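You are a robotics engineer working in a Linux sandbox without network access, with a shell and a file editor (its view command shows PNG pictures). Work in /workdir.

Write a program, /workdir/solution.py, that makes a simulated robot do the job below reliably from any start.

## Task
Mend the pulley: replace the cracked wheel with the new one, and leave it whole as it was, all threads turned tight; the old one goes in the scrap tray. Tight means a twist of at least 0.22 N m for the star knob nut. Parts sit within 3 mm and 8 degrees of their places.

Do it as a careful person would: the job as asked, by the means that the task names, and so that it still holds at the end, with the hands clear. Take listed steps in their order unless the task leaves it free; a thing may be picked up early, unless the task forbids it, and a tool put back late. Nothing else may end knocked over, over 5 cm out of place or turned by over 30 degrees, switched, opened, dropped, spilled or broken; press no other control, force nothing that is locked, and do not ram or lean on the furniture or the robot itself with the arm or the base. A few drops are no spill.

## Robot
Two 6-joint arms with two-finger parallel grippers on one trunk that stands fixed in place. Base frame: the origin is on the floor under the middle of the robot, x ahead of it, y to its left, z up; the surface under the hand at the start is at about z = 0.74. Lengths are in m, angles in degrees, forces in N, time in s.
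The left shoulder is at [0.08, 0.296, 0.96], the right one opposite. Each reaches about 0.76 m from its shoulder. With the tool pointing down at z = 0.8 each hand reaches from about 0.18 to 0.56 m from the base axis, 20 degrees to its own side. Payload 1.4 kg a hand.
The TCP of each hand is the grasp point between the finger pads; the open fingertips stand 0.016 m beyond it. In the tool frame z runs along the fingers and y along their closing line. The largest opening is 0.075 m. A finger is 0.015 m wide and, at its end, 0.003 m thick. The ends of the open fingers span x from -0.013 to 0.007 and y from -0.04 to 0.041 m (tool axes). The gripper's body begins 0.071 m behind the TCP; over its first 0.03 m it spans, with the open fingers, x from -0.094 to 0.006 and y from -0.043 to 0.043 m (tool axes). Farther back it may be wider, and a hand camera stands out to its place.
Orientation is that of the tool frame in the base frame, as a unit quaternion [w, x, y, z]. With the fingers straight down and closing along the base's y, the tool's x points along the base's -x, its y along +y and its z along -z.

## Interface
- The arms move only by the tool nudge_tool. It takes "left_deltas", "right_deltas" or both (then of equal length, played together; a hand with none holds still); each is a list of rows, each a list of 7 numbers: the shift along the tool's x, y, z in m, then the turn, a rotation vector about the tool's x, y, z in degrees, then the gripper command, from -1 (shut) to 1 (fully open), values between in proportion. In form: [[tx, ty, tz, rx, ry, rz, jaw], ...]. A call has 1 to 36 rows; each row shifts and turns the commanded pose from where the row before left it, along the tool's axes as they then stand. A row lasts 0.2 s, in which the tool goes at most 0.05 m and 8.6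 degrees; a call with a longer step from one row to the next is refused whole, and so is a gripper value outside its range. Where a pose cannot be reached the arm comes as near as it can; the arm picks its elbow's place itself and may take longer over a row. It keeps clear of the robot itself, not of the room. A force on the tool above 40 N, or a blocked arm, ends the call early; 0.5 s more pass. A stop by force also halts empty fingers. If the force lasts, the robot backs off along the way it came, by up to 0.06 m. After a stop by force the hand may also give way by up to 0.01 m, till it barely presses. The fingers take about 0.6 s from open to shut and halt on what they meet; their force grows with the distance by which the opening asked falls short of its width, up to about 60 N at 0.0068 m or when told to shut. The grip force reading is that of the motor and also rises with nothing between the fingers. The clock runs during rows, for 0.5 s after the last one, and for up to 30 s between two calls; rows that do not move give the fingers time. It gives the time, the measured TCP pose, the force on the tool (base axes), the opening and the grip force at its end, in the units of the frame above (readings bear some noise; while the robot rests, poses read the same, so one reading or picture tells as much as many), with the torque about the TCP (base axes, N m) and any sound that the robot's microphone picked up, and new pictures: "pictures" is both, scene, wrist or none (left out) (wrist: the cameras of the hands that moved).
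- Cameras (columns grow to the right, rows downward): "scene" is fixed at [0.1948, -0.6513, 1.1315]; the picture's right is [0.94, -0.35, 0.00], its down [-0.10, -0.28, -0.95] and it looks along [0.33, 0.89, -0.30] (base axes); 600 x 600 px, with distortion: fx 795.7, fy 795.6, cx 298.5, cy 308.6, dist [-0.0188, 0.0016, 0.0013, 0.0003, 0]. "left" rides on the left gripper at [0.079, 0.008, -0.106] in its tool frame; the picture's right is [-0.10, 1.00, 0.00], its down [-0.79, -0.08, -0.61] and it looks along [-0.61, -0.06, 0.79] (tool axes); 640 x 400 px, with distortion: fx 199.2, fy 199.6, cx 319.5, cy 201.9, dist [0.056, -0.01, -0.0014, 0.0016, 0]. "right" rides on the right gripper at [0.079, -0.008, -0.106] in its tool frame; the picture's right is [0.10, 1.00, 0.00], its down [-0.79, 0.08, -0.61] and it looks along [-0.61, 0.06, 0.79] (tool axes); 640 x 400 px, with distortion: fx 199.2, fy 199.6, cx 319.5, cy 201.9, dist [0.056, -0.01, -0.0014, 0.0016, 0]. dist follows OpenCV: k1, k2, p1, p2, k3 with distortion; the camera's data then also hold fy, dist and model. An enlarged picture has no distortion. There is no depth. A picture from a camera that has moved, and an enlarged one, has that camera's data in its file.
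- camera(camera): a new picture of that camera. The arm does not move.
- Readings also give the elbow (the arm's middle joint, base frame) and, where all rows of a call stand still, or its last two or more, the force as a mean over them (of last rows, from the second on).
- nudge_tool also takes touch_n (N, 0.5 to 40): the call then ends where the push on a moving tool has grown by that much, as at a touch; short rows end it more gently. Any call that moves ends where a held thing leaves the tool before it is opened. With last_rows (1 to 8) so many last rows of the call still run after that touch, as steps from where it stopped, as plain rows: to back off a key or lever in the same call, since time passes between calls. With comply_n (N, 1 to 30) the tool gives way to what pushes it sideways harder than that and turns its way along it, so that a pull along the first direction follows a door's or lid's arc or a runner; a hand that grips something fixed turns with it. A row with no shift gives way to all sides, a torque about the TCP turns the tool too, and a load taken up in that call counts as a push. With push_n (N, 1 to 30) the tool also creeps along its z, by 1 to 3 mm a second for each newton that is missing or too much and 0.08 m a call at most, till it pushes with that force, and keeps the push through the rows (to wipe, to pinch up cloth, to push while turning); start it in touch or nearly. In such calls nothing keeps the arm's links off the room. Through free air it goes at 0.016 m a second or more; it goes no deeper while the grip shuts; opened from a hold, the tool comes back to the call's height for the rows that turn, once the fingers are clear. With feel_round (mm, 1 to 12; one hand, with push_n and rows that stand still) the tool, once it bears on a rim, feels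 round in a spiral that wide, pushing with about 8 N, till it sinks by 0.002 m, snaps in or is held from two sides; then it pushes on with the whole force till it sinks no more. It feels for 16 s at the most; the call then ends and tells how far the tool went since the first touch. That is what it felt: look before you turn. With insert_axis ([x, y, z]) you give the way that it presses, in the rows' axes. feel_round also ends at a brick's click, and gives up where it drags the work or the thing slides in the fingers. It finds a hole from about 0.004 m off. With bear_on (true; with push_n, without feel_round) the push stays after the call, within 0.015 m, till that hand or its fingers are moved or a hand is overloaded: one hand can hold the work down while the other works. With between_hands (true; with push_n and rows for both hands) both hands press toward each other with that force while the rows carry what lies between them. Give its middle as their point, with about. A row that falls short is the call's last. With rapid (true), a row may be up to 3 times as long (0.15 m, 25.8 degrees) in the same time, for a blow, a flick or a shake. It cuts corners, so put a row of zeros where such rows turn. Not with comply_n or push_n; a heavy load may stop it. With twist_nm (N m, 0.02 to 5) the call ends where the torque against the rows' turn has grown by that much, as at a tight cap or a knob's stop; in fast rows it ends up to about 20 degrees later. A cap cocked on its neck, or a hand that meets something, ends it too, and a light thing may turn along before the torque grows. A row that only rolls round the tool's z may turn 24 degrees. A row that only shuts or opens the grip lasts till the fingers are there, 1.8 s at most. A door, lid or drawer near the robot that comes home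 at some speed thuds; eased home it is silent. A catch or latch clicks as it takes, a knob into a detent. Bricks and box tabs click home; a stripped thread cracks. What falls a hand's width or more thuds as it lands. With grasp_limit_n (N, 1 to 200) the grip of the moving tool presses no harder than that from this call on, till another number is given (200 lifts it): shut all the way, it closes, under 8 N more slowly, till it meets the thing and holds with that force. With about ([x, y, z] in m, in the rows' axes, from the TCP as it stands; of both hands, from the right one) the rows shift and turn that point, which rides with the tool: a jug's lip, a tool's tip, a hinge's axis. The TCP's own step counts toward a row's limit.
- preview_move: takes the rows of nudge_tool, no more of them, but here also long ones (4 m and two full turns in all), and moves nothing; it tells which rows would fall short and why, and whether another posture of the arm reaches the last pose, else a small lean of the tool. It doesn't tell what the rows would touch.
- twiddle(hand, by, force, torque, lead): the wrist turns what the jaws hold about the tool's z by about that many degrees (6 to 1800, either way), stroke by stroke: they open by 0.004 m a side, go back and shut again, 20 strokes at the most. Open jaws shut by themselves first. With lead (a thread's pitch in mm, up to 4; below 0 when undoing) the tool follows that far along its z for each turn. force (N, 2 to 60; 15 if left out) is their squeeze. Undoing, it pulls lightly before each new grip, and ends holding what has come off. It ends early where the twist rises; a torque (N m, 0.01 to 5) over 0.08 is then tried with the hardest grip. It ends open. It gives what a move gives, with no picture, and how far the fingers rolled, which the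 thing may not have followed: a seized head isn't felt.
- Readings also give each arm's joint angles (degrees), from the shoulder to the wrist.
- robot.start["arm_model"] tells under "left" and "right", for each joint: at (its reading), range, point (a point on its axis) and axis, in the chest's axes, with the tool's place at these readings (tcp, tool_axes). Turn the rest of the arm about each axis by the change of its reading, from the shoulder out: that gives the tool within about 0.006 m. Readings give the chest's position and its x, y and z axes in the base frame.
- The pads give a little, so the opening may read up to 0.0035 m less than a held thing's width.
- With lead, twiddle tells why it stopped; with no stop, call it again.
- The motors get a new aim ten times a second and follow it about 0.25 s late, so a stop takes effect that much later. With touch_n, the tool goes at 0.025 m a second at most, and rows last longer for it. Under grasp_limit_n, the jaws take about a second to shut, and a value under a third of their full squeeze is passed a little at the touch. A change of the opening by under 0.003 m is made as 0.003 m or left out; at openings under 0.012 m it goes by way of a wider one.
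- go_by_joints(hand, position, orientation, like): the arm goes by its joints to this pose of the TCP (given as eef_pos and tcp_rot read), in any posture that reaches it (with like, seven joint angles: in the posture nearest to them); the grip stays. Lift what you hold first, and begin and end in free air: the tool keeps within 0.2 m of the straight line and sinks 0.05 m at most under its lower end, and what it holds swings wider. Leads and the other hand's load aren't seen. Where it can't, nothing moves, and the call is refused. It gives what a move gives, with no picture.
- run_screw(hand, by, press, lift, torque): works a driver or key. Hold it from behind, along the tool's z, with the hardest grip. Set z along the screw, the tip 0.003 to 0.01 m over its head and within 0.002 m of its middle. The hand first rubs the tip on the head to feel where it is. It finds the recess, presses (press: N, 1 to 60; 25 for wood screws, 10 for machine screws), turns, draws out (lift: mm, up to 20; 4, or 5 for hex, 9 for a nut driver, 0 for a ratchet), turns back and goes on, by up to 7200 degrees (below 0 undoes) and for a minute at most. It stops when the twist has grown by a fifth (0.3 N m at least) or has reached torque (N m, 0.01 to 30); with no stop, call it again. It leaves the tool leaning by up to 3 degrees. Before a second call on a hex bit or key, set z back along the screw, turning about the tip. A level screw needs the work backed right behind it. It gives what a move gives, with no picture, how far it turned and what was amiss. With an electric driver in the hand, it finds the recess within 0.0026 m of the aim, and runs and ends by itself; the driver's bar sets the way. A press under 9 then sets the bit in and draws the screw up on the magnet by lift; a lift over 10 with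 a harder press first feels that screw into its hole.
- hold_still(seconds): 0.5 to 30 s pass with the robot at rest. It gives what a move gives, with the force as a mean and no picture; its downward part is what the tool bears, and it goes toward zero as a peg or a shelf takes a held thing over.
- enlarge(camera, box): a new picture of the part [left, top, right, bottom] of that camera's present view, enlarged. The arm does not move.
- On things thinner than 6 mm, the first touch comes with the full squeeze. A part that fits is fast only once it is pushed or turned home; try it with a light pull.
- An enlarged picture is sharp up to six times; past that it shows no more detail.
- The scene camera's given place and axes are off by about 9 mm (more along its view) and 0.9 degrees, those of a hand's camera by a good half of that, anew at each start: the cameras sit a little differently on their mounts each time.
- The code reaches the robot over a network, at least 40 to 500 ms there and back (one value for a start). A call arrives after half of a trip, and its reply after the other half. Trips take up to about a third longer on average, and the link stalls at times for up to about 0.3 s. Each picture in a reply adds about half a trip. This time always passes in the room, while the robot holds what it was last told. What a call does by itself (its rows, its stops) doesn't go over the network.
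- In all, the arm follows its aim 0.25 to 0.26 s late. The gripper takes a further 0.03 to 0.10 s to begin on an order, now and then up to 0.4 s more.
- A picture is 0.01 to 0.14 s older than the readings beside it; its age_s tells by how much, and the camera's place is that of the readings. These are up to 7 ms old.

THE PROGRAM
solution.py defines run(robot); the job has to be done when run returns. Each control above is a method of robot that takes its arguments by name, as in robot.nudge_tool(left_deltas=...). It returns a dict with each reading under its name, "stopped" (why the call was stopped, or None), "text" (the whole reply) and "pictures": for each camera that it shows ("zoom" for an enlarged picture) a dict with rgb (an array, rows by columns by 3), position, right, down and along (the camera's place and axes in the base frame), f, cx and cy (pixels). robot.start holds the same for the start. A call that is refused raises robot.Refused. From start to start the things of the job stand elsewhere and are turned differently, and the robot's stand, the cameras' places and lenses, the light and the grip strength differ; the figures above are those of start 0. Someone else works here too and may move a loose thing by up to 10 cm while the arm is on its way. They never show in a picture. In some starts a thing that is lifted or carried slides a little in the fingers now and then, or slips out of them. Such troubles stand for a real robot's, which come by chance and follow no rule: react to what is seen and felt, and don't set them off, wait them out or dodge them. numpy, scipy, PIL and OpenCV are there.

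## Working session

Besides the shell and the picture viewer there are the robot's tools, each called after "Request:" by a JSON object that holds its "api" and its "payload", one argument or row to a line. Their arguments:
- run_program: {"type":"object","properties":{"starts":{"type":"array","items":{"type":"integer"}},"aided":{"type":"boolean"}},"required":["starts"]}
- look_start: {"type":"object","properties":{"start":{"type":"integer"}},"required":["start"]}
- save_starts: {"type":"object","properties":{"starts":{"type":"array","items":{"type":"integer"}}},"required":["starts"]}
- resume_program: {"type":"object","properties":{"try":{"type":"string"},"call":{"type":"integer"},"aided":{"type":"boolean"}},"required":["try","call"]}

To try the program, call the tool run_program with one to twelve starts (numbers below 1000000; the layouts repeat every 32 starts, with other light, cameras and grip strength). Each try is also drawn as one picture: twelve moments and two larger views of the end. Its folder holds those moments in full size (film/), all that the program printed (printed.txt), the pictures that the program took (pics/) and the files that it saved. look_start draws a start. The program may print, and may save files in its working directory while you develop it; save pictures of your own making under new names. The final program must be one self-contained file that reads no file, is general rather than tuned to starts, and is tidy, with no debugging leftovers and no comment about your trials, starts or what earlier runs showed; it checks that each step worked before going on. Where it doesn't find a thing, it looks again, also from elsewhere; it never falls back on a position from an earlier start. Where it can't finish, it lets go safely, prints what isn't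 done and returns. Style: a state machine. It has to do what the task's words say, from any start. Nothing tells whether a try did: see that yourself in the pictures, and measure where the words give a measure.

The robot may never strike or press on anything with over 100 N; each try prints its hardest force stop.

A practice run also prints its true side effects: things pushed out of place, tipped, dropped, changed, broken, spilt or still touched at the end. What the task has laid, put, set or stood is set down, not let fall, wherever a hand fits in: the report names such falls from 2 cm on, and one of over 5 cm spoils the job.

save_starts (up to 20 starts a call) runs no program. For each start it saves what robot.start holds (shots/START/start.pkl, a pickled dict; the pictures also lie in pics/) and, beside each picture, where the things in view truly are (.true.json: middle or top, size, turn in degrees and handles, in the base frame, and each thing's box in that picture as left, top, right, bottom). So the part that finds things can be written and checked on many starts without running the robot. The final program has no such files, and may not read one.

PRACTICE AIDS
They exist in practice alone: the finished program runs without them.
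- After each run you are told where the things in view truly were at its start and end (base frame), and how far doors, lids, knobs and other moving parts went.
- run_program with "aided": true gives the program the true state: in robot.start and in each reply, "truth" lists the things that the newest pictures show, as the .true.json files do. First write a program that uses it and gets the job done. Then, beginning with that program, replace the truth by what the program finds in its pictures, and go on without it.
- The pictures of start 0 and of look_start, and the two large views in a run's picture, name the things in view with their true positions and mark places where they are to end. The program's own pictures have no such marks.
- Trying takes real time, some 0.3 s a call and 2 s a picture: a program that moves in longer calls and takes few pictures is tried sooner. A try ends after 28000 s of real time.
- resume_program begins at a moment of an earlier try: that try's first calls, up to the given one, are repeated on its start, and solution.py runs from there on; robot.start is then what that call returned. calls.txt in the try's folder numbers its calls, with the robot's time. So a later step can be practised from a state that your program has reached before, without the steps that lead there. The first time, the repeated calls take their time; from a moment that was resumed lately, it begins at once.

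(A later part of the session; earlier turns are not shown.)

View /tmp/m.png

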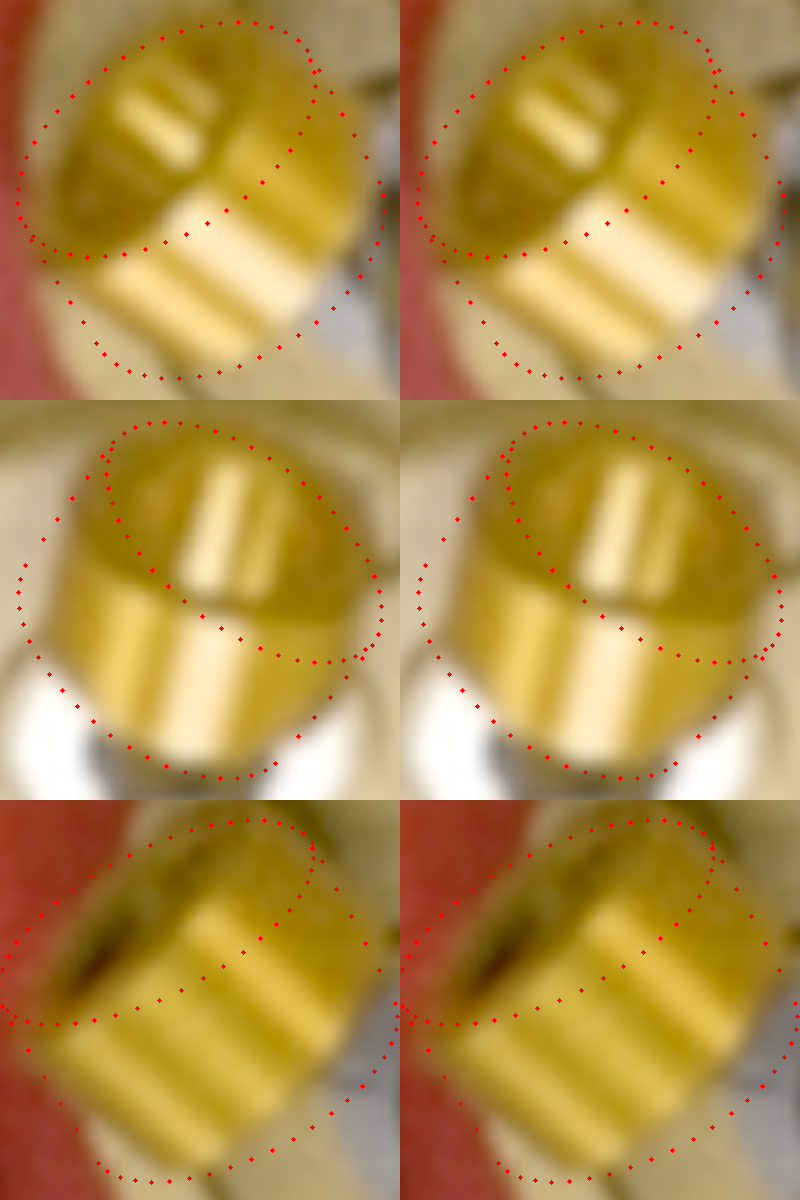

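```bash
cd /workdir; ls; wc -l src/*.py; cat build.sh; cat final.py; cat exp_full.py; cat exp_mix.py
```

```text
__pycache__
build.sh
cams.pkl
cmp.py
ed.py
ex.py
exp.py
exp_full.py
exp_gym.py
exp_mix.py
exp_prev.py
fg.pkl
final.py
g.pkl
kin.py
lg.sh
lg2.sh
lib0.py
mont.py
off.py
old
pics
plot.py
rect.py
runs
shots
solution.py
src
src_v1
src_v2
src_v3
src_v4
start0
summ.py
t28.py
t29.py
t30.py
t31.py
t32.py
t33.py
t34.py
t35.py
t36.py
t37.py
t38.py
t39.py
t40.py
t41.py
tr.sh
   174 src/a_geom.py
   175 src/b_model.py
   267 src/c_vision.py
   325 src/d_arm.py
   214 src/e_bench.py
   337 src/f_hands.py
   144 src/g_knobs.py
   358 src/g_more.py
   220 src/h_job.py
   146 src/y_debug.py
  2360 total
#!/bin/sh
# build.sh EXP : dev build with experiment file
cd /workdir; cat src/[a-h]_*.py src/y_debug.py $1 > solution.py; python3 -m py_compile solution.py
"""build the clean solution.py"""
import glob,re,ast
text=''.join(open(f).read() for f in sorted(glob.glob('/workdir/src/[a-h]_*.py')))
out=[l for l in text.splitlines(True) if not re.search(r'(^|:)\s*log\(', l) and 'self.reply = reply' not in l]
text=''.join(out); ast.parse(text)
assert not re.search(r'(?<![\w.])(tru|log)\(', re.sub(r'#.*','',text))
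open('/workdir/solution.py','w').write(text); print(len(out),'lines, longest',max(map(len,out))-1)
@guarded
def run(robot):
    b=Job(Counted(robot)); _B[0]=b
    b.run(); log('END',b.robot.n,'calls cpu',time.process_time())
@guarded
def run(robot):
    seed = int(abs(robot.start['left_eef_pos'][0] * 1e4 + robot.start['right_eef_pos'][1] * 1e6 + robot.start['left_ft_force'][0] * 1e3))
    rng = np.random.default_rng(seed)
    if rng.random() < 0.55: with_drops(rng, (0.2, 0.2), (3, 1)); log('WITH DROPS')
    b=Job(Counted(robot)); _B[0]=b
    b.run(); log('END',b.robot.n,'calls cpu',time.process_time())
```

```bash
cd /workdir; cat src/h_job.py
```

```text
# ----------------------------------------------------------------------------------------------
# The job as a state machine
# ----------------------------------------------------------------------------------------------

class State(enum.Enum):
    """Each state is carried out by the method of its name, which gives the next state."""

    SURVEY = "find the block, the new wheel and the scrap tray"
    KNOBS_OFF = "unscrew the knobs"
    STRIP = "take off the washers, the cover and the spacer"
    SCRAP = "put the cracked wheel in the scrap tray"
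    REBUILD = "put on the new wheel, the spacer, the cover and the washers"
    KNOBS_ON = "screw the knobs on tight"
    INSPECT = "check the result"
    RECOVER = "take stock after trouble"
    GIVE_UP = "let go safely"
    DONE = "done"


STEPS = list(State)[:7]
MOST_FAILURES = 8
FIRST_LOOKS = [((400, 170, 930), -15), ((380, 290, 950), 0), ((380, 40, 950), -35), ((330, 170, 980), -15)]
PARTS_ROW = np.array([-75.0, 100.0])


class Job(Retrieval):
    def __init__(self, robot):
        super().__init__(robot)
        self.step = State.SURVEY        # the step in hand, to which RECOVER goes back
        self.started = []               # the knobs that were felt to have taken their threads
        self.tight = []                 # the knobs that were turned tight

    def run(self):
        state, failures = State.SURVEY, collections.Counter()
        while state is not State.DONE:
            if state in STEPS:
                self.step = state
            log('==', state.name)
            try:
                state = getattr(self, state.name.lower())()
            except (Trouble, self.robot.Refused, np.linalg.LinAlgError) as trouble:
                print("%s: %s" % (state.name, trouble))
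                log('!!TROUBLE', state.name, trouble)
                failures[self.step] += 1
                if state is State.GIVE_UP:
                    return
                state = State.RECOVER if failures[self.step] < MOST_FAILURES else State.GIVE_UP

    def survey(self):
        self.assume_whole()
        self.meet_board(self.left)
        for point in ((-20, 60), (20, 0)):
            self.overlook(self.left, point)
            self.look(self.left, (0, 0, 20), 2.0)
        self.assume_whole(max((0, 180), key=self.wheels_match))
        self.fit_block()
        self.choose_rest()
        self.meet_board(self.right)
        for point in ((0, -80), (10, -220)):
            self.overlook(self.right, point)
            self.look(self.right, (*point, 0), 1.7)
        for thing in (self.tray, self.new_wheel):
            for fit in self.spot(thing, (10, -220), 150, 0.45, fallen=False)[:1]:
                self.note_pose(thing, fit.pose)
        for thing in (self.tray, self.new_wheel):
            if not thing.known:
                self.find(thing)
        self.insist_on_all()
        return State.KNOBS_OFF

    def meet_board(self, arm):
        """Let an arm find its own fingers and the block. The right one looks where the left one saw it."""
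        self.use(arm)
        for k, (place, heading) in enumerate(FIRST_LOOKS):
            if arm is self.left:
                arm.travel([inverse(arm.board) @ pose(place, attitude(heading, 22))])
            else:
                arm.start_over(self.left.board)
                self.overlook(arm, (0, -20 * k), 170 + 10 * k)
            if self.calibrate(arm) and self.find_block(arm):
                log('met', arm.side, arm.board[:3, 3])
                return
        raise Trouble("the %s hand does not see the block" % arm.side)

    def wheels_match(self, yaw):
        """How well the last look agrees with the block lying this way round."""
        self.assume_whole(yaw)
        wheels = [self.old_wheel, self.small_wheel]
        support = self.fit_things(wheels, self.old_wheel.pose, spread_of(0.7, 0.2, 0.2, 0.1)).support
        log('way', yaw, support)
        return support

    def knobs_off(self):
        for knob in self.knobs:
            if knob in self.stack:
                self.unscrew(self.use(self.left), knob)
                self.set_down(self.left, self.free_spot(knob, PARTS_ROW, [self.left]))
        return State.STRIP

    def strip(self):
        for thing in (*self.washers, self.cover, self.spacers[0]):
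            if thing in self.stack:
                self.move(self.left, thing, self.rest_for(thing, PARTS_ROW, self.left))
        return State.SCRAP

    def hand_over(self, thing, giver, taker):
        """Lay a thing on the board where both arms reach it."""
        self.move(giver, thing, self.free_spot(thing, thing.place, [giver, taker]))

    def in_tray(self):
        return self.tray.pose @ pose((0, 0, TRAY_FLOOR))

    def scrapped(self):
        return np.abs(apply(inverse(self.in_tray()), self.old_wheel.place)).max() < 28

    def scrap(self):
        wheel = self.old_wheel
        if not self.scrapped():
            arm = self.left if self.plan_grip(self.left, wheel, self.in_tray())[0] > 3 else self.right
            if arm is self.right and (wheel in self.stack or self.plan_grip(arm, wheel, self.in_tray())[0] < 2):
                self.hand_over(wheel, self.left, self.right)
            self.take(arm, wheel, self.in_tray())
            _, heading = self.best_way(arm, wheel, self.in_tray(), tilt_of(arm.tool))
            self.glide(arm, self.holding_at(arm, shifted(self.in_tray(), 36 * UP), heading))
            self.expect(arm, self.tray)
            self.set_down(arm, self.in_tray())
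        return State.REBUILD

    def fetch(self, thing):
        """Get a part into the left hand."""
        if thing.place[1] < -60 and self.plan_grip(self.left, thing, self.mounted(thing))[0] < 3:
            self.hand_over(thing, self.right, self.left)
        self.take(self.left, thing, self.mounted(thing))

    def rebuild(self):
        for thing in (self.new_wheel, self.spacers[0], self.cover, *self.washers):
            if not self.seated(thing):
                self.fetch(thing)
                self.slip_on(self.left)
        return State.KNOBS_ON

    def knobs_on(self):
        for knob in self.knobs:
            if knob not in self.stack:
                self.fetch(knob)
            elif knob not in self.started:
                self.unscrew(self.use(self.left), knob)
            if self.left.load is knob:
                self.start_thread(self.left)
                self.started.append(knob)
            if knob not in self.tight:
                self.screw_down(self.use(self.left), knob)
                self.tight.append(knob)
        return State.INSPECT

    def inspect(self):
        self.overlook(self.use(self.left), self.base.place, 130)
        for knob in self.knobs:
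            self.expect(self.left, knob, ON_THREAD)
            if not self.seated(knob):
                self.tight.remove(knob)
                self.step = State.KNOBS_ON
                raise Trouble("the %s is not down on its seat" % knob.name)
        self.overlook(self.use(self.right), self.tray.place)
        self.expect(self.right, self.tray, closely=False)
        self.expect(self.right, self.old_wheel)
        if not self.scrapped():
            raise Trouble("the cracked wheel is not in the tray")
        self.park(self.right)
        print("The pulley is mended, its knobs are tight and the cracked wheel lies in the scrap tray.")
        return State.DONE

    def recover(self):
        if self.step is State.SURVEY:
            return State.SURVEY
        arm = self.right if self.left.parked else self.left
        place = arm.tool[:3, 3]
        self.back_off(arm)
        self.find_lost()
        self.check_around(place)
        if arm.load is not None:
            self.find_lost()
            self.put_away(arm)
        self.tidy()
        return self.step if self.scrapped() else min(self.step, State.SCRAP, key=STEPS.index)

    def back_off(self, arm):
        """Take a hand up, leaving a knob behind if its thread holds it."""
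        thing = arm.load
        if thing in self.knobs and norm(thing.place - self.mounted(thing, THREAD_END - 1.5)[:3, 3]) < 4.5:
            if not self.comes_free(arm, arm.tool[2, 3]):
                self.leave_on_stud(arm, thing.place[2])
        arm.rise_to(STUD_TOP + 35)

    def put_away(self, arm):
        """Get a hand empty. The cover goes on its studs while something lies across its rails."""
        thing = arm.load
        if thing is self.cover and not all(self.lies_well(other) for other in self.neighbours(thing, self.rest)):
            self.slip_on(arm)
        elif thing is not None:
            self.set_down(arm, self.rest_for(thing, thing.place, arm))

    def give_up(self):
        print("Not done: %s." % "; ".join(step.value for step in STEPS[STEPS.index(self.step):]))
        arm = self.right if self.left.parked else self.left
        try:
            self.back_off(arm)
            self.put_away(arm)
        except Trouble:
            if arm.load is not None:
                self.press_down(arm, shifted(arm.load.pose, (TABLE - arm.load.top) * UP), None)
                self.let_go(arm)
        self.park(arm)
        return State.DONE


def run(robot):
    Job(robot).run()
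```

```bash
cd /workdir; cat src/g_more.py src/g_knobs.py
```

```text
# ----------------------------------------------------------------------------------------------
# Things that were dropped or moved: finding them however they lie, and laying them out again
# ----------------------------------------------------------------------------------------------

SEARCH_POINTS = np.array([(20, -240), (20, -80), (20, 80), (20, 240), (-170, -200), (-170, 0), (-170, 200)], float)


class Retrieval(Threads):
    def attitudes(self, thing, fallen):
        """The ways in which a thing may lie, each with whether it then needs something to lean on."""
        flat = [turn([0, 0, yaw]) for yaw in np.arange(0, thing.period or 1, 240 / thing.radius)]
        ways = [(R, False) for R in flat]
        if fallen and thing is self.cover:
            leans = [(sign * lean, 0, 0) for sign in (1, -1) for lean in (10, 24, 38)] + [(0, 18, 0), (0, -18, 0)]
            ways += [(R @ turn(lean), True) for R in flat for lean in leans]
        elif fallen and thing is not self.tray:
            steady = (42, 90, 180) if thing in self.knobs else () if thing in self.washers else (90,)
            for lean in sorted({18, 42, 66, *steady}):
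                yaws = range(0, 60 if lean == 180 else 360, 45 if lean < 20 else 12 if lean == 90 else 20)
                ways += [(turn([0, 0, yaw]) @ turn([0, lean, 0]) @ turn([0, 0, 30 * k * (lean < 180)]), lean not in steady)
                         for k, yaw in enumerate(yaws)]
        return ways

    def matches(self, thing, around, reach, ways):
        """(pose, whether it leans) of the best matches to the unclaimed edges near a point, the best first."""
        unseen = [other for other in self.things if other is thing or not other.known]
        step = max(1.0 if reach < 30 else 2.0, thing.radius / (40 if reach < 30 else 20))
        axis = np.arange(-reach, reach + 1, step)
        places = np.stack(np.meshgrid(around[0] + axis, around[1] + axis, 0.0), -1).reshape(-1, 3)
        floors = [self.floor_at(places, unseen, margin) for margin in (0.0, thing.width / 2)]
        places = np.unique(np.vstack([places + floor[:, None] * UP for floor in floors]), axis=0)
        found = []
        for view in reversed(self.views[:2]):
            eye = view.camera[:3, 3]
            local = apply(inverse(view.camera), places + thing.height * UP)
            shown = view.shows(local, view.project(local))
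            seen, places = places[shown], places[~shown]
            seen = seen[unhidden(seen + thing.height * UP, eye, self.solids(view.tool, view.gap, skip=[thing]))]
            if not len(seen):
                continue
            props = self.floor_at(seen, unseen, thing.radius) > seen[:, 2] + 2
            props |= np.abs(seen[:, 0] - BOARD_X[0]) < thing.radius
            blur = max(1.0, step / 2) * view.focal[0] / norm(seen.mean(0) - eye)
            field = edge_field(view, max(0.8, blur), thing.colour)
            cells = np.floor((seen[:, :2] - around[:2]) / 100 + 0.5) @ (1, 100)
            for (R, leans), cell in itertools.product(ways, np.unique(cells)):
                here = seen[(cells == cell) & (props | (not leans))]
                if not len(here) or thing.height < 6 and abs(unit(here.mean(0) - eye) @ R[:, 2]) < 0.3:
                    continue
                T = thing.lying(here.mean(0), R)
                own = [(T, slab.planes, 0.3, slab) for slab in thing.solids]
                edges = visible_edges([(T, slab) for slab in thing.slabs], eye, own)
                scores = match_scores(view, field, edges, here - here.mean(0))
                found.append((scores.max() - 0.04 * leans, thing.lying(here[scores.argmax()], R), leans))
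        return [match[1:] for match in sorted(found, key=lambda match: -match[0])]

    def can_lie(self, thing, T):
        """Whether a thing with the pose T neither floats nor sticks well into the board or other things."""
        skin = apply(T, thing.skin)
        unseen = [other for other in self.things if other is thing or not other.known]
        if min(skin[:, 2] - self.floor_at(skin, unseen, 3.0)) > 5 or max(self.floor_at(skin, self.things, -3.0) - skin[:, 2]) > 5:
            return False
        points, inside = apply(T, np.vstack([thing.vertices, thing.vertices * (0.6, 0.6, 1)])), 0
        for other in self.things:
            for slab in [] if other in unseen else other.solids:
                depths = apply(inverse(other.pose), points) @ slab.planes[:, :3].T + slab.planes[:, 3]
                inside += (depths.max(1) < -2).sum()
        return inside < 0.12 * len(points)

    def colour_share(self, thing, T):
        """How much of a thing with the pose T has the thing's colour in the last look."""
        shares = [np.zeros(1)]
        for view in self.views:
            solids = self.solids(view.tool, view.gap, skip=[thing])
            edges = visible_edges([(T, slab) for slab in thing.slabs if not slab.hole], view.camera[:3, 3], solids)
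            local = apply(inverse(view.camera), edges.at - 2 * edges.out)
            pixels = view.project(local)
            if view.shows(local, pixels).any():
                shares.append(tinted(view.colours(pixels[None, view.shows(local, pixels)])[0], thing.colour))
        return np.concatenate(shares).mean()

    def graded_fit(self, thing, T, leans):
        """A fit of a thing from a rough pose, graded by its edges, its colour and whether it can lie so."""
        spread = spread_of(2.5, 2, 8, 8) if leans else spread_of(2.5, 0.5, 1.5, 8)
        if thing in self.knobs:
            spread[3:, 3:] += 15 ** 2 * np.outer(T[:3, 2], T[:3, 2])
        fit = self.fit_things([thing], T, spread, rounds=4)
        fit.grade = fit.grade * min(1.0, 0.4 + 0.8 * self.colour_share(thing, fit.pose)) - 0.03 * leans
        fit.grade *= fit.count > 30 and self.can_lie(thing, fit.pose)
        return fit

    def best_fit(self, thing, around, ways):
        """The best fit of a thing with its middle close to a point. Of each lean, the best matches are tried."""
        fits = [(Fit(None, None), False)]
        tries = collections.Counter(round(lean_of(R)) for R, _ in ways)
        for T, leans in self.matches(thing, around, max(12, thing.radius / 4), ways):
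            if tries[round(lean_of(T))] > 0:
                tries[round(lean_of(T))] -= 20 if thing is self.cover else 7 if leans else 2
                fits.append((self.graded_fit(thing, T, leans), leans))
        for fit, leans in sorted(fits, key=lambda pair: -pair[0].grade)[:5]:
            for spin in ((0, 20, -20) if thing in self.knobs else (0,)) if fit.grade > 0.22 else ():
                fits.append((self.graded_fit(thing, fit.pose @ upright((0, 0, 0), spin), leans), leans))
        for fit, _ in sorted(fits[1:], key=lambda pair: -pair[0].grade)[:2]: log('      candidate', thing.name, '%.2f %.2f %d' % (fit.support, fit.grade, fit.count), apply(fit.pose, (0, 0, thing.height / 2)), fit.pose[:3, 2])
        return max((fit for fit, _ in fits), key=lambda fit: fit.grade)

    def spot(self, thing, around, reach, least, fallen=True):
        """The fits of a thing to the last look within `reach` of a point that pass a least grade, the best first."""
        placed = [(other.pose, slab) for other in self.things if other.known and other is not thing for slab in other.slabs]
        for view in self.views:
            explained = visible_edges(placed, view.camera[:3, 3], self.solids(view.tool, view.gap, skip=[thing]))
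            view.unclaimed = np.maximum(unclaimed_part(view, explained, BOARD_X[1] + 50), 0.0 if reach else 0.7)
        ways = self.attitudes(thing, fallen)
        places = [] if reach else [np.array(around[:2])]
        some = [(R, leans) for k, (R, leans) in enumerate(ways) if R[2, 2] > 0.999 or k % (7 if leans else 3) == 0]
        for T, _ in self.matches(thing, np.array(around), reach, some) if reach else []:
            middle = apply(T, (0, 0, thing.waist))[:2]
            if all(norm(middle - place) > thing.radius for place in places):
                places.append(middle)
        fits = []
        for place in places[:3]:
            if not any(fit.support > 0.75 for fit in fits):
                fits.append(self.best_fit(thing, place, ways))
        for view in self.views:
            view.unclaimed = None
        return sorted((fit for fit in fits if fit.grade > least), key=lambda fit: -fit.grade)

    def note_pose(self, thing, T):
        """Take a fitted pose for the thing's own, made level if it lies flat."""
        if thing is self.cover and thing.pose is not None and abs(wrap(yaw_of(T) - yaw_of(thing.pose))) > 90:
            T = T @ upright((0, 0, 0), 180)
        thing.pose, thing.lost = T, False
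        floor = self.floor_at(T[None, :3, 3], [thing], 0.0)[0]
        if thing.flat and abs(T[2, 3] - floor) < 3:
            level = self.fit_things([thing], upright((*T[:2, 3], floor), yaw_of(T)), RESTING).pose
            thing.pose = upright((*level[:2, 3], floor), yaw_of(level))
        if thing in self.knobs and lean_of(T) < 12 and norm(T[:3, 3] - self.mounted(thing, THREAD_END)[:3, 3]) < 6:
            self.stack.append(thing)

    def is_on_stud(self, thing):
        """Whether the last look shows a part on its stud, at its seat or hung up on the way there."""
        if thing is self.tray or any(other is not thing and other in self.stack and other.seat == thing.seat
                                     and other.stud == thing.stud for other in self.things):
            return False
        heights = {thing.seat} | ({53.0, THREAD_END, STUD_TOP} if thing in self.knobs else {max(thing.seat, COVER_SEAT)})
        spread = spread_of(1.0, 1.0, 1.5, 15.0 if thing in self.knobs else 1.0)
        fit = max((self.fit_things([thing], self.mounted(thing, height), spread) for height in heights),
                  key=lambda fit: fit.support)
        log('   on stud? %.2f %d' % (fit.support, fit.count), fit.pose[:3, 3], tru(self, thing))
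        if fit.support < 0.62 or fit.count < 60 or norm(fit.pose[:2, 3] - self.mounted(thing)[:2, 3]) > 3.5:
            return False
        thing.pose, thing.lost = upright(fit.pose[:3, 3], yaw_of(fit.pose)), False
        self.stack.append(thing)
        return True

    def scout(self, point):
        """The arm to look at a point with: one that holds something, or else the nearer one."""
        loaded = [arm for arm in (self.left, self.right) if arm.load is not None]
        return self.use(loaded[0] if loaded else self.left if point[1] > -130 else self.right)

    def find(self, thing):
        """Look for a thing on its stud, from two sides about where it was, and then all over the board."""
        thing.lost = True
        if thing in self.stack:
            self.stack.remove(thing)
        points = list(SEARCH_POINTS)
        if thing.pose is not None:
            points = [thing.place[:2]] * 2 + sorted(points, key=lambda point: norm(point - thing.place[:2]))
            if norm(thing.place[:2] - self.mounted(thing)[:2, 3]) < 70:
                arm, seat = self.scout(thing.place), self.mounted(thing)[:3, 3]
                self.overlook(arm, seat, 125)
                self.look(arm, seat, min(3.0, 140 / thing.radius))
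                if self.is_on_stud(thing):
                    return True
        examined = []
        for k, point in enumerate(points):
            arm = self.scout(point)
            self.overlook(arm, point, turns=(60, -60, 30, -30, 0) if k == 1 else (0,))
            self.look(arm, np.r_[point, 0], 1.7)
            views = self.views
            for fit in self.spot(thing, point, 130, 0.28)[:2]:
                middle = apply(fit.pose, (0, 0, thing.waist))
                if fit.support > 0.7 or all(norm(middle - other) > 15 for other in examined):
                    examined.append(middle)
                    if self.examine(arm, thing, middle, views):
                        return True
        return False

    def find_lost(self):
        """Look for all that is lost, the large things first, since they may hide small ones."""
        for thing in sorted(self.things, key=lambda thing: -thing.radius):
            if thing.lost:
                self.find(thing)

    def insist_on_all(self):
        for thing in self.things:
            if not thing.known:
                raise Trouble("the %s is nowhere to be seen" % thing.name)

    def examine(self, arm, thing, point, views):
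        """Look closely, from another side than in these views, at what seems to be the thing; settle how it lies."""
        before = wrap(heading_of(views[0].tool) - self.swing_to(arm, point))
        turns = sorted((-50, 50, -25, 25, 0), key=lambda turned: -min(abs(turned - before), 50))
        self.overlook(arm, point, point[2] + 60 + thing.radius, turns)
        self.look(arm, point, min(3.0, 110 / thing.radius))
        self.views = self.views + views
        fits = self.spot(thing, point, 0, 0.38)
        if not fits:
            return False
        self.note_pose(thing, self.fit_things([thing], fits[0].pose, spread_of(2.5, 2.5, 5, 5), rounds=5).pose)
        log('   found', thing.name, '%.2f' % fits[0].support, apply(thing.pose, (0, 0, thing.height / 2)), thing.pose[:3, 2], tru(self, thing))
        return True

    def check_around(self, point):
        """Look at every loose thing near a point, and mark those as lost that are gone."""
        unseen = [thing for thing in self.lying_about() if norm(thing.place[:2] - point[:2]) < 200]
        while unseen:
            first = unseen[0]
            arm = self.scout(first.place)
            self.overlook(arm, first.place, 130)
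            for thing in [thing for thing in unseen if thing is first or self.in_sight(arm, arm.tool, thing)]:
                thing.lost = not self.sight(arm, thing, closely=False)
                unseen.remove(thing)

    def lies_well(self, thing):
        """Whether a thing lies where it can be left until it is needed."""
        if thing in self.stack or thing is self.tray:
            return True
        if not thing.flat:
            return False
        if thing is self.cover:
            miss = difference(thing.pose, self.rest)
            return norm(miss[:2]) < 20 and abs(miss[2]) < 2 and abs(miss[5]) < 15
        in_tray = np.abs(apply(inverse(self.tray.pose), thing.place)[:2]).max() < 50
        return thing.place[2] < TRAY_FLOOR + 1 and (in_tray or self.room_at(thing.place[None], thing)[0] > thing.radius + 12)

    def any_grips(self, arm, thing):
        """(merit, tool pose) of the grips across a thing's waist, however it lies; on the cover also toward its ends."""
        spins, offsets = ((90, -90), (0, 12, -12, 28, -28, 46, -46)) if thing is self.cover else (range(0, 360, 15), (0,))
        ways = [thing.pose[:3, :3] @ attitude(spin, tilt) for spin in spins for tilt in range(-180, 180, 8)]
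        floor, grips = self.floor_at(thing.middle[None], self.things)[0], []
        for R in (R for R in ways if R[2, 2] < -0.6 and abs(R[2, 1]) < 0.4):
            for offset, length in itertools.product(offsets, (7.0, 3.0, 0.5)):
                point = apply(thing.pose, (0, offset, thing.waist))
                tool = pose(point - R @ pad_point(length), R)
                if floor - 0.3 < apply(tool, hand_points(self.opening_for(thing)))[:, 2].min() < point[2]:
                    merit = self.merit(arm, thing, tool, max(30.0, STUD_TOP + 20 - tool[2, 3]))
                    flaws = 6 * abs(R[2, 1]) + (length < 3)
                    if merit > max(1.5, flaws + 0.5):
                        grips.append((merit - flaws, tool))
                        break
        return grips

    def work_left(self, thing, R, swing):
        """A measure of the work that is left once a thing is let go with the axes R; 0 if it then lies flat."""
        if thing is self.cover and abs(wrap(yaw_of(R) - yaw_of(self.rest))) > 90:
            return np.inf
        lean = lean_of(R)
        toward = R[:2, 2] @ turn([0, 0, swing])[:2, 0]
        if thing not in self.knobs:
            lean, toward = min(lean, 180 - lean), -abs(toward)
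        if lean < (16 if thing in self.knobs else 32):
            return lean / 60
        if thing is not self.cover and (abs(lean - 90) < 13 or thing in self.knobs and 36 < lean < 90):
            return 2 + lean / 90 + toward / math.sin(math.radians(lean))
        return 5 + (180 - lean) / 60 if lean > 160 else np.inf

    def plan_lay_out(self, arm, thing, spot):
        """(cost, merit, tool pose, the thing's axes in the end) for each way to take a thing and put it on a spot."""
        grips, swing, plans = self.any_grips(arm, thing), self.swing_to(arm, spot), []
        headings = (-90, 90) if thing is self.cover else swing + np.arange(-90, 91, 30)
        for heading, tilt in itertools.product(headings, range(-36, 53, 4)) if grips else []:
            ease = self.merit(arm, thing, reaching(spot + thing.waist * UP, min(thing.waist, 7), heading, tilt), 70.0)
            for merit, tool in grips if ease > 2 else []:
                R = attitude(heading, tilt) @ tool[:3, :3].T @ thing.pose[:3, :3]
                odd = abs(tilt - 14) + abs(tilt_of(tool) - 14) + abs(wrap(heading - heading_of(tool))) / 4
                plans.append((self.work_left(thing, R, swing) + 0.5 / merit + 0.5 / ease + odd / 400, merit, tool, R))
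        return [plan for plan in plans if plan[0] < np.inf]

    def lay_out(self, thing):
        """Take a thing as it lies, if it can be, turn it toward upright as far as one grip allows, and lay it free."""
        for arm in self.arms_for(thing):
            spot = self.rest_for(thing, thing.place, arm)
            if thing.flat and self.plan_grip(arm, thing, spot)[0] > 1.5:
                self.move(arm, thing, spot)
                return True
            plans = self.plan_lay_out(arm, thing, spot[:3, 3])
            if plans:
                _, merit, tool, R = min(plans, key=lambda plan: plan[0])
                log('lay out', thing.name, 'lean %.0f -> %.0f' % (lean_of(thing.pose), lean_of(R)), spot[:3, 3])
                self.pick(self.use(arm), thing, merit, tool)
                self.lay_down(arm, thing.lying(spot[:3, 3], R))
                thing.lost = True
                return True
        return False

    def arms_for(self, thing):
        return [self.left] if thing is self.cover or thing.place[1] > 0 else [self.left, self.right]

    def plan_shove(self, arm, thing):
        """(gain, tool poses) for each way to push a thing toward more room with the shut fingertips."""
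        skin, plans = apply(thing.pose, thing.skin), []
        for way in (turn([0, 0, angle])[:, 0] for angle in range(0, 360, 15)):
            side, lengths = np.cross(UP, way), np.arange(0, 81, 8)
            rooms = np.array([self.room_at(skin + length * way, thing).min() for length in lengths])
            gains = np.where(np.minimum.accumulate(rooms) > rooms[0] - 2, np.minimum(rooms, 16) - rooms[0] - lengths / 10, 0)
            for share in (0, 0.06, -0.06, 0.13, -0.13, 0.2, -0.2, 0.28, -0.28) if gains.max() > 3 else []:
                lane = skin[np.abs((skin - thing.middle) @ side - share * np.ptp(skin @ side)) < 4]
                touch = max(lane[lane @ way < (lane @ way).min() + 3], key=lambda point: point[2])
                lead = 7 + 0.4 * (touch[2] - skin[:, 2].min())
                path = touch + np.r_[-lead, lengths[:gains.argmax() + 1] - 3][:, None] * way
                for turned in (0, 45, -45, 80, -80):
                    tools = self.skim(thing, path, self.swing_to(arm, touch) + turned)
                    tip = apply(tools[0], pad_point(0))[2]
                    if tip < touch[2] and min(map(arm.ease, (shifted(tools[0], 60 * UP), tools[0], tools[-1]))) > 2:
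                        plans.append((gains.max() - tip / 2 - 40 * abs(share) - abs(turned) / 40, tools))
        return plans

    def skim(self, thing, path, heading):
        """Tool poses that keep the shut fingertips as low as they can be along a path, which starts beside a thing."""
        tools = [reaching(np.r_[point[:2], TABLE + 3], 3, heading, 20) for point in path]
        rises = [self.headroom(apply(tool, hand_points(0)), self.obstacles([thing] if k else []), 1.5, floor + 1.2)
                 for k, (tool, floor) in enumerate(zip(tools, self.floor_at(path, self.things)))]
        return [shifted(tool, max(rises[max(k - 1, 0):]) * UP) for k, tool in enumerate(tools)]

    def shove(self, thing):
        """Push a thing away from what hems it in, if that can be done."""
        for arm in self.arms_for(thing):
            plans = self.plan_shove(arm, thing)
            if plans:
                tools = max(plans, key=lambda plan: plan[0])[1]
                log('shove', thing.name, tools[0][:3, 3], tools[-1][:3, 3], 'heading %.0f' % heading_of(tools[0]))
                self.use(arm).set_jaw(0)
                self.glide(arm, tools[0])
                self.look(arm)
                arm.home_in(shifted(tools[0], (arm.tool[2, 3] - tools[0][2, 3]) * UP), 1.5, 3.0, 3.0)
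                arm.home_in(shifted(tools[0], 12 * UP), 1.5, 3.0, 3.0)
                for tool in tools:
                    arm.home_in(tool, 3.0, 1.5, 1.0, tries=3)
                    log('   pushed', difference(arm.tool, tool)[:3], arm.force, tru(self, thing))
                    if norm(difference(arm.tool, tool)[:3]) > 6:
                        break
                thing.lost = True
                arm.home_in(shifted(arm.tool, 4 * unit(tools[0][:3, 3] - tools[-1][:3, 3])), 2.0, 3.0, 3.0, tries=3)
                arm.rise_to(STUD_TOP + 30)
                return True
        return False

    def tidy(self):
        """See to it that all loose things are found and lie well."""
        for _ in range(10):
            self.find_lost()
            strays = sorted((thing for thing in self.lying_about() if not self.lies_well(thing)),
                            key=lambda thing: (thing is self.cover, -thing.top))
            if not any(map(self.lay_out, strays)) and not any(map(self.shove, strays)):
                break
        self.insist_on_all()


# ----------------------------------------------------------------------------------------------
# The knobs: the tilted hand turns them stroke by stroke about their own upright axis
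# ----------------------------------------------------------------------------------------------

PITCH = 1.25
THREAD_END = 55.4       # the height of a knob that has only just taken the thread
ON_THREAD = spread_of(0.15, 1.0, 0.4, 8.0)
TIGHT = 0.22            # in newton metres


class Threads(Hands):
    def plan_strokes(self, arm, knob):
        """(middle heading, sweep, tilt) of the longest stroke that the arm makes with ease."""
        swing, plans = self.swing_to(arm, self.mounted(knob)[:3, 3]), []
        for sweep in (120, 90, 60):
            for tilt in TILTS:
                ease = min(arm.ease(self.gripping(knob, self.mounted(knob, height), swing + side * sweep / 2, tilt))
                           for side in (-1, 0, 1) for height in (THREAD_END, STUD_TOP + 14))
                plans.append((min(ease, 10) + sweep / 30 - tilt / 40, swing, sweep, tilt))
        return max(plans)[1:]

    def reach_around(self, arm, knob, heading, tilt):
        """Bring the open fingers to the top of a knob on its stud, unless they are about it already."""
        if norm(arm.tool[:3, 3] - knob.middle) > 20:
            arm.set_jaw(self.opening_for(knob))
            self.glide(arm, shifted(self.gripping(knob, knob.pose, heading, tilt), 32 * UP))
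            self.expect(arm, knob, ON_THREAD + spread_of(0, 0, 0, 15))
            arm.home_in(shifted(self.gripping(knob, knob.pose, heading, tilt), 19 * UP), 1.5, 3.0, 3.0)

    def regrip(self, arm, knob, heading, tilt):
        """With the open fingers about the knob, swing to a heading, see where the knob is, and take it."""
        tool = self.gripping(knob, knob.pose, heading, tilt)
        back = wrap(heading_of(arm.tool) - heading)
        count = max(1, math.ceil(abs(back) / 8))
        arm.travel([swung(tool, knob.place, back * (1 - k / count), 0) for k in range(1, count + 1)], swing=8.2, picture=True)
        self.expect(arm, knob, ON_THREAD, closely=False)
        arm.home_in(self.gripping(knob, knob.pose, heading, tilt), 1.5, 1.8, 2.0, tries=5)
        self.close_on(arm, knob)

    def stroke(self, arm, angle, lift=0.0, pace=8.0, **options):
        """Turn the held knob about its stud, aiming `lift` higher than the thread takes it."""
        tool, axis = arm.tool, self.mounted(arm.load)[:3, 3]
        turns = np.linspace(0, angle, math.ceil(abs(angle) / pace) + 1)
        stopped = arm.follow([swung(tool, axis, a, a / 360 * PITCH + lift * min(k, 2) / 2) for k, a in enumerate(turns)],
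                             **options)
        turned = wrap(heading_of(arm.tool) - heading_of(tool))
        log('   stroke %.0f' % turned, bool(stopped), 'Tz', arm.torque[2], 'rise %.1f' % (arm.tool[2, 3] - tool[2, 3]), 'F', arm.force)
        return turned, stopped

    def leave_on_stud(self, arm, height):
        knob = arm.load
        self.let_go(arm)
        knob.pose = upright(self.mounted(knob, height)[:3, 3], yaw_of(knob.pose))
        self.stack.append(knob)

    def comes_free(self, arm, level):
        """Pull lightly on the held knob. Tells whether the hand rose from this level and left the block behind.

        The block only stands between its cleats, so the pull grows in steps too small to lift it over them.
        """
        before = arm.tool
        for pull in (6, 8, 10, 12):
            if arm.tool[2, 3] < level + 4:
                arm.shift([0, 0, max(0.0, arm.unloaded[2] + pull - arm.strain[2]), 0, 0, 0])
        log('   pull %.1f' % (arm.tool[2, 3] - level), arm.force)
        if arm.tool[2, 3] > level + 4:
            foot = self.mounted(arm.load, 0.0)[:3, 3]
            self.look(arm, foot + COVER_SEAT * UP, 2.0)
            fit = self.fit_things([self.base, self.cover], self.base.pose, spread_of(0.7, 2.0, 2.0, 0.6))
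            log('   block %.2f' % fit.support, difference(fit.pose, self.base.pose))
            if apply(fit.pose @ inverse(self.base.pose), foot)[2] < 1.2:
                return True
        step = arm.correction(before)
        step[2] = arm.unloaded[2] - arm.strain[2] + min(0.0, level - arm.tool[2, 3])
        arm.gently(step)
        return False

    def unscrew(self, arm, knob):
        """Turn a knob off its stud; it ends in the fingers."""
        middle, sweep, tilt = self.plan_strokes(arm, knob)
        log('unscrew', knob.name, middle, sweep, tilt)
        self.reach_around(arm, knob, middle - sweep / 2, tilt)
        for _ in range(2400 // sweep):
            self.regrip(arm, knob, middle - sweep / 2, tilt)
            height, level = knob.place[2], arm.tool[2, 3]
            near_end = height + sweep / 360 * PITCH > THREAD_END - 0.3
            turned, _ = self.stroke(arm, sweep, 6.0 if near_end else 0.0, twist_nm=0.45)
            if near_end and self.comes_free(arm, level):
                return
            self.leave_on_stud(arm, height + turned / 360 * PITCH)
        raise Trouble("the %s does not come off" % knob.name)

    def start_thread(self, arm):
        """Set the held knob on its stud and turn it until the thread holds it."""
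        middle, sweep, _ = self.plan_strokes(arm, arm.load)
        heading = middle + sweep / 2
        self.line_up(arm, heading)
        for aside in FEELING:
            if self.lower_onto(arm, heading, THREAD_END - 0.3, aside) or not self.comes_free(arm, arm.tool[2, 3]):
                level = arm.tool[2, 3]
                self.stroke(arm, -sweep, twist_nm=0.25)
                if not self.comes_free(arm, level):
                    return self.leave_on_stud(arm, THREAD_END)
                self.line_up(arm, heading)
        raise Trouble("the %s does not take the thread" % arm.load.name)

    def twist(self, arm):
        """The torque about the stud with which the hand drives the held knob home, joint friction included."""
        lever = (arm.tool[:3, 3] - self.mounted(arm.load)[:3, 3]) @ arm.board[:3, :3].T / 1000
        return arm.torque[2] + np.cross(lever, arm.force)[2]

    def screw_down(self, arm, knob):
        """Run a knob down its thread and turn it tight."""
        middle, sweep, tilt = self.plan_strokes(arm, knob)
        self.reach_around(arm, knob, middle + sweep / 2, tilt)
        idle = [0.1]
        for _ in range(2400 // sweep):
            self.regrip(arm, knob, middle + sweep / 2, tilt)
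            height = knob.place[2]
            turned, stopped = self.stroke(arm, -sweep, pace=4.0 if height < KNOB_SEAT + 1.3 else 8.0, twist_nm=0.25)
            height += turned / 360 * PITCH
            if not stopped and height > KNOB_SEAT + 1:
                idle.append(self.twist(arm))
            self.leave_on_stud(arm, height)
            if stopped and height < KNOB_SEAT + 1.2:
                self.regrip(arm, knob, middle + 25, tilt)
                tight = self.tighten(arm, np.median(idle))
                self.leave_on_stud(arm, KNOB_SEAT)
                if tight:
                    return
        raise Trouble("the %s does not come tight" % knob.name)

    def tighten(self, arm, idle):
        """Turn on in small steps until the twist is well over the least that counts as tight."""
        twists = [0.0, 0.0]
        for _ in range(24):
            self.stroke(arm, -2.0)
            twists.append(self.twist(arm) - idle)
            log('      twist %.2f idle %.2f' % (twists[-1], idle))
            if min(twists[-3:]) > 1.5 * TIGHT and np.mean(twists[-3:]) > 1.9 * TIGHT:
                return True
        return False
```

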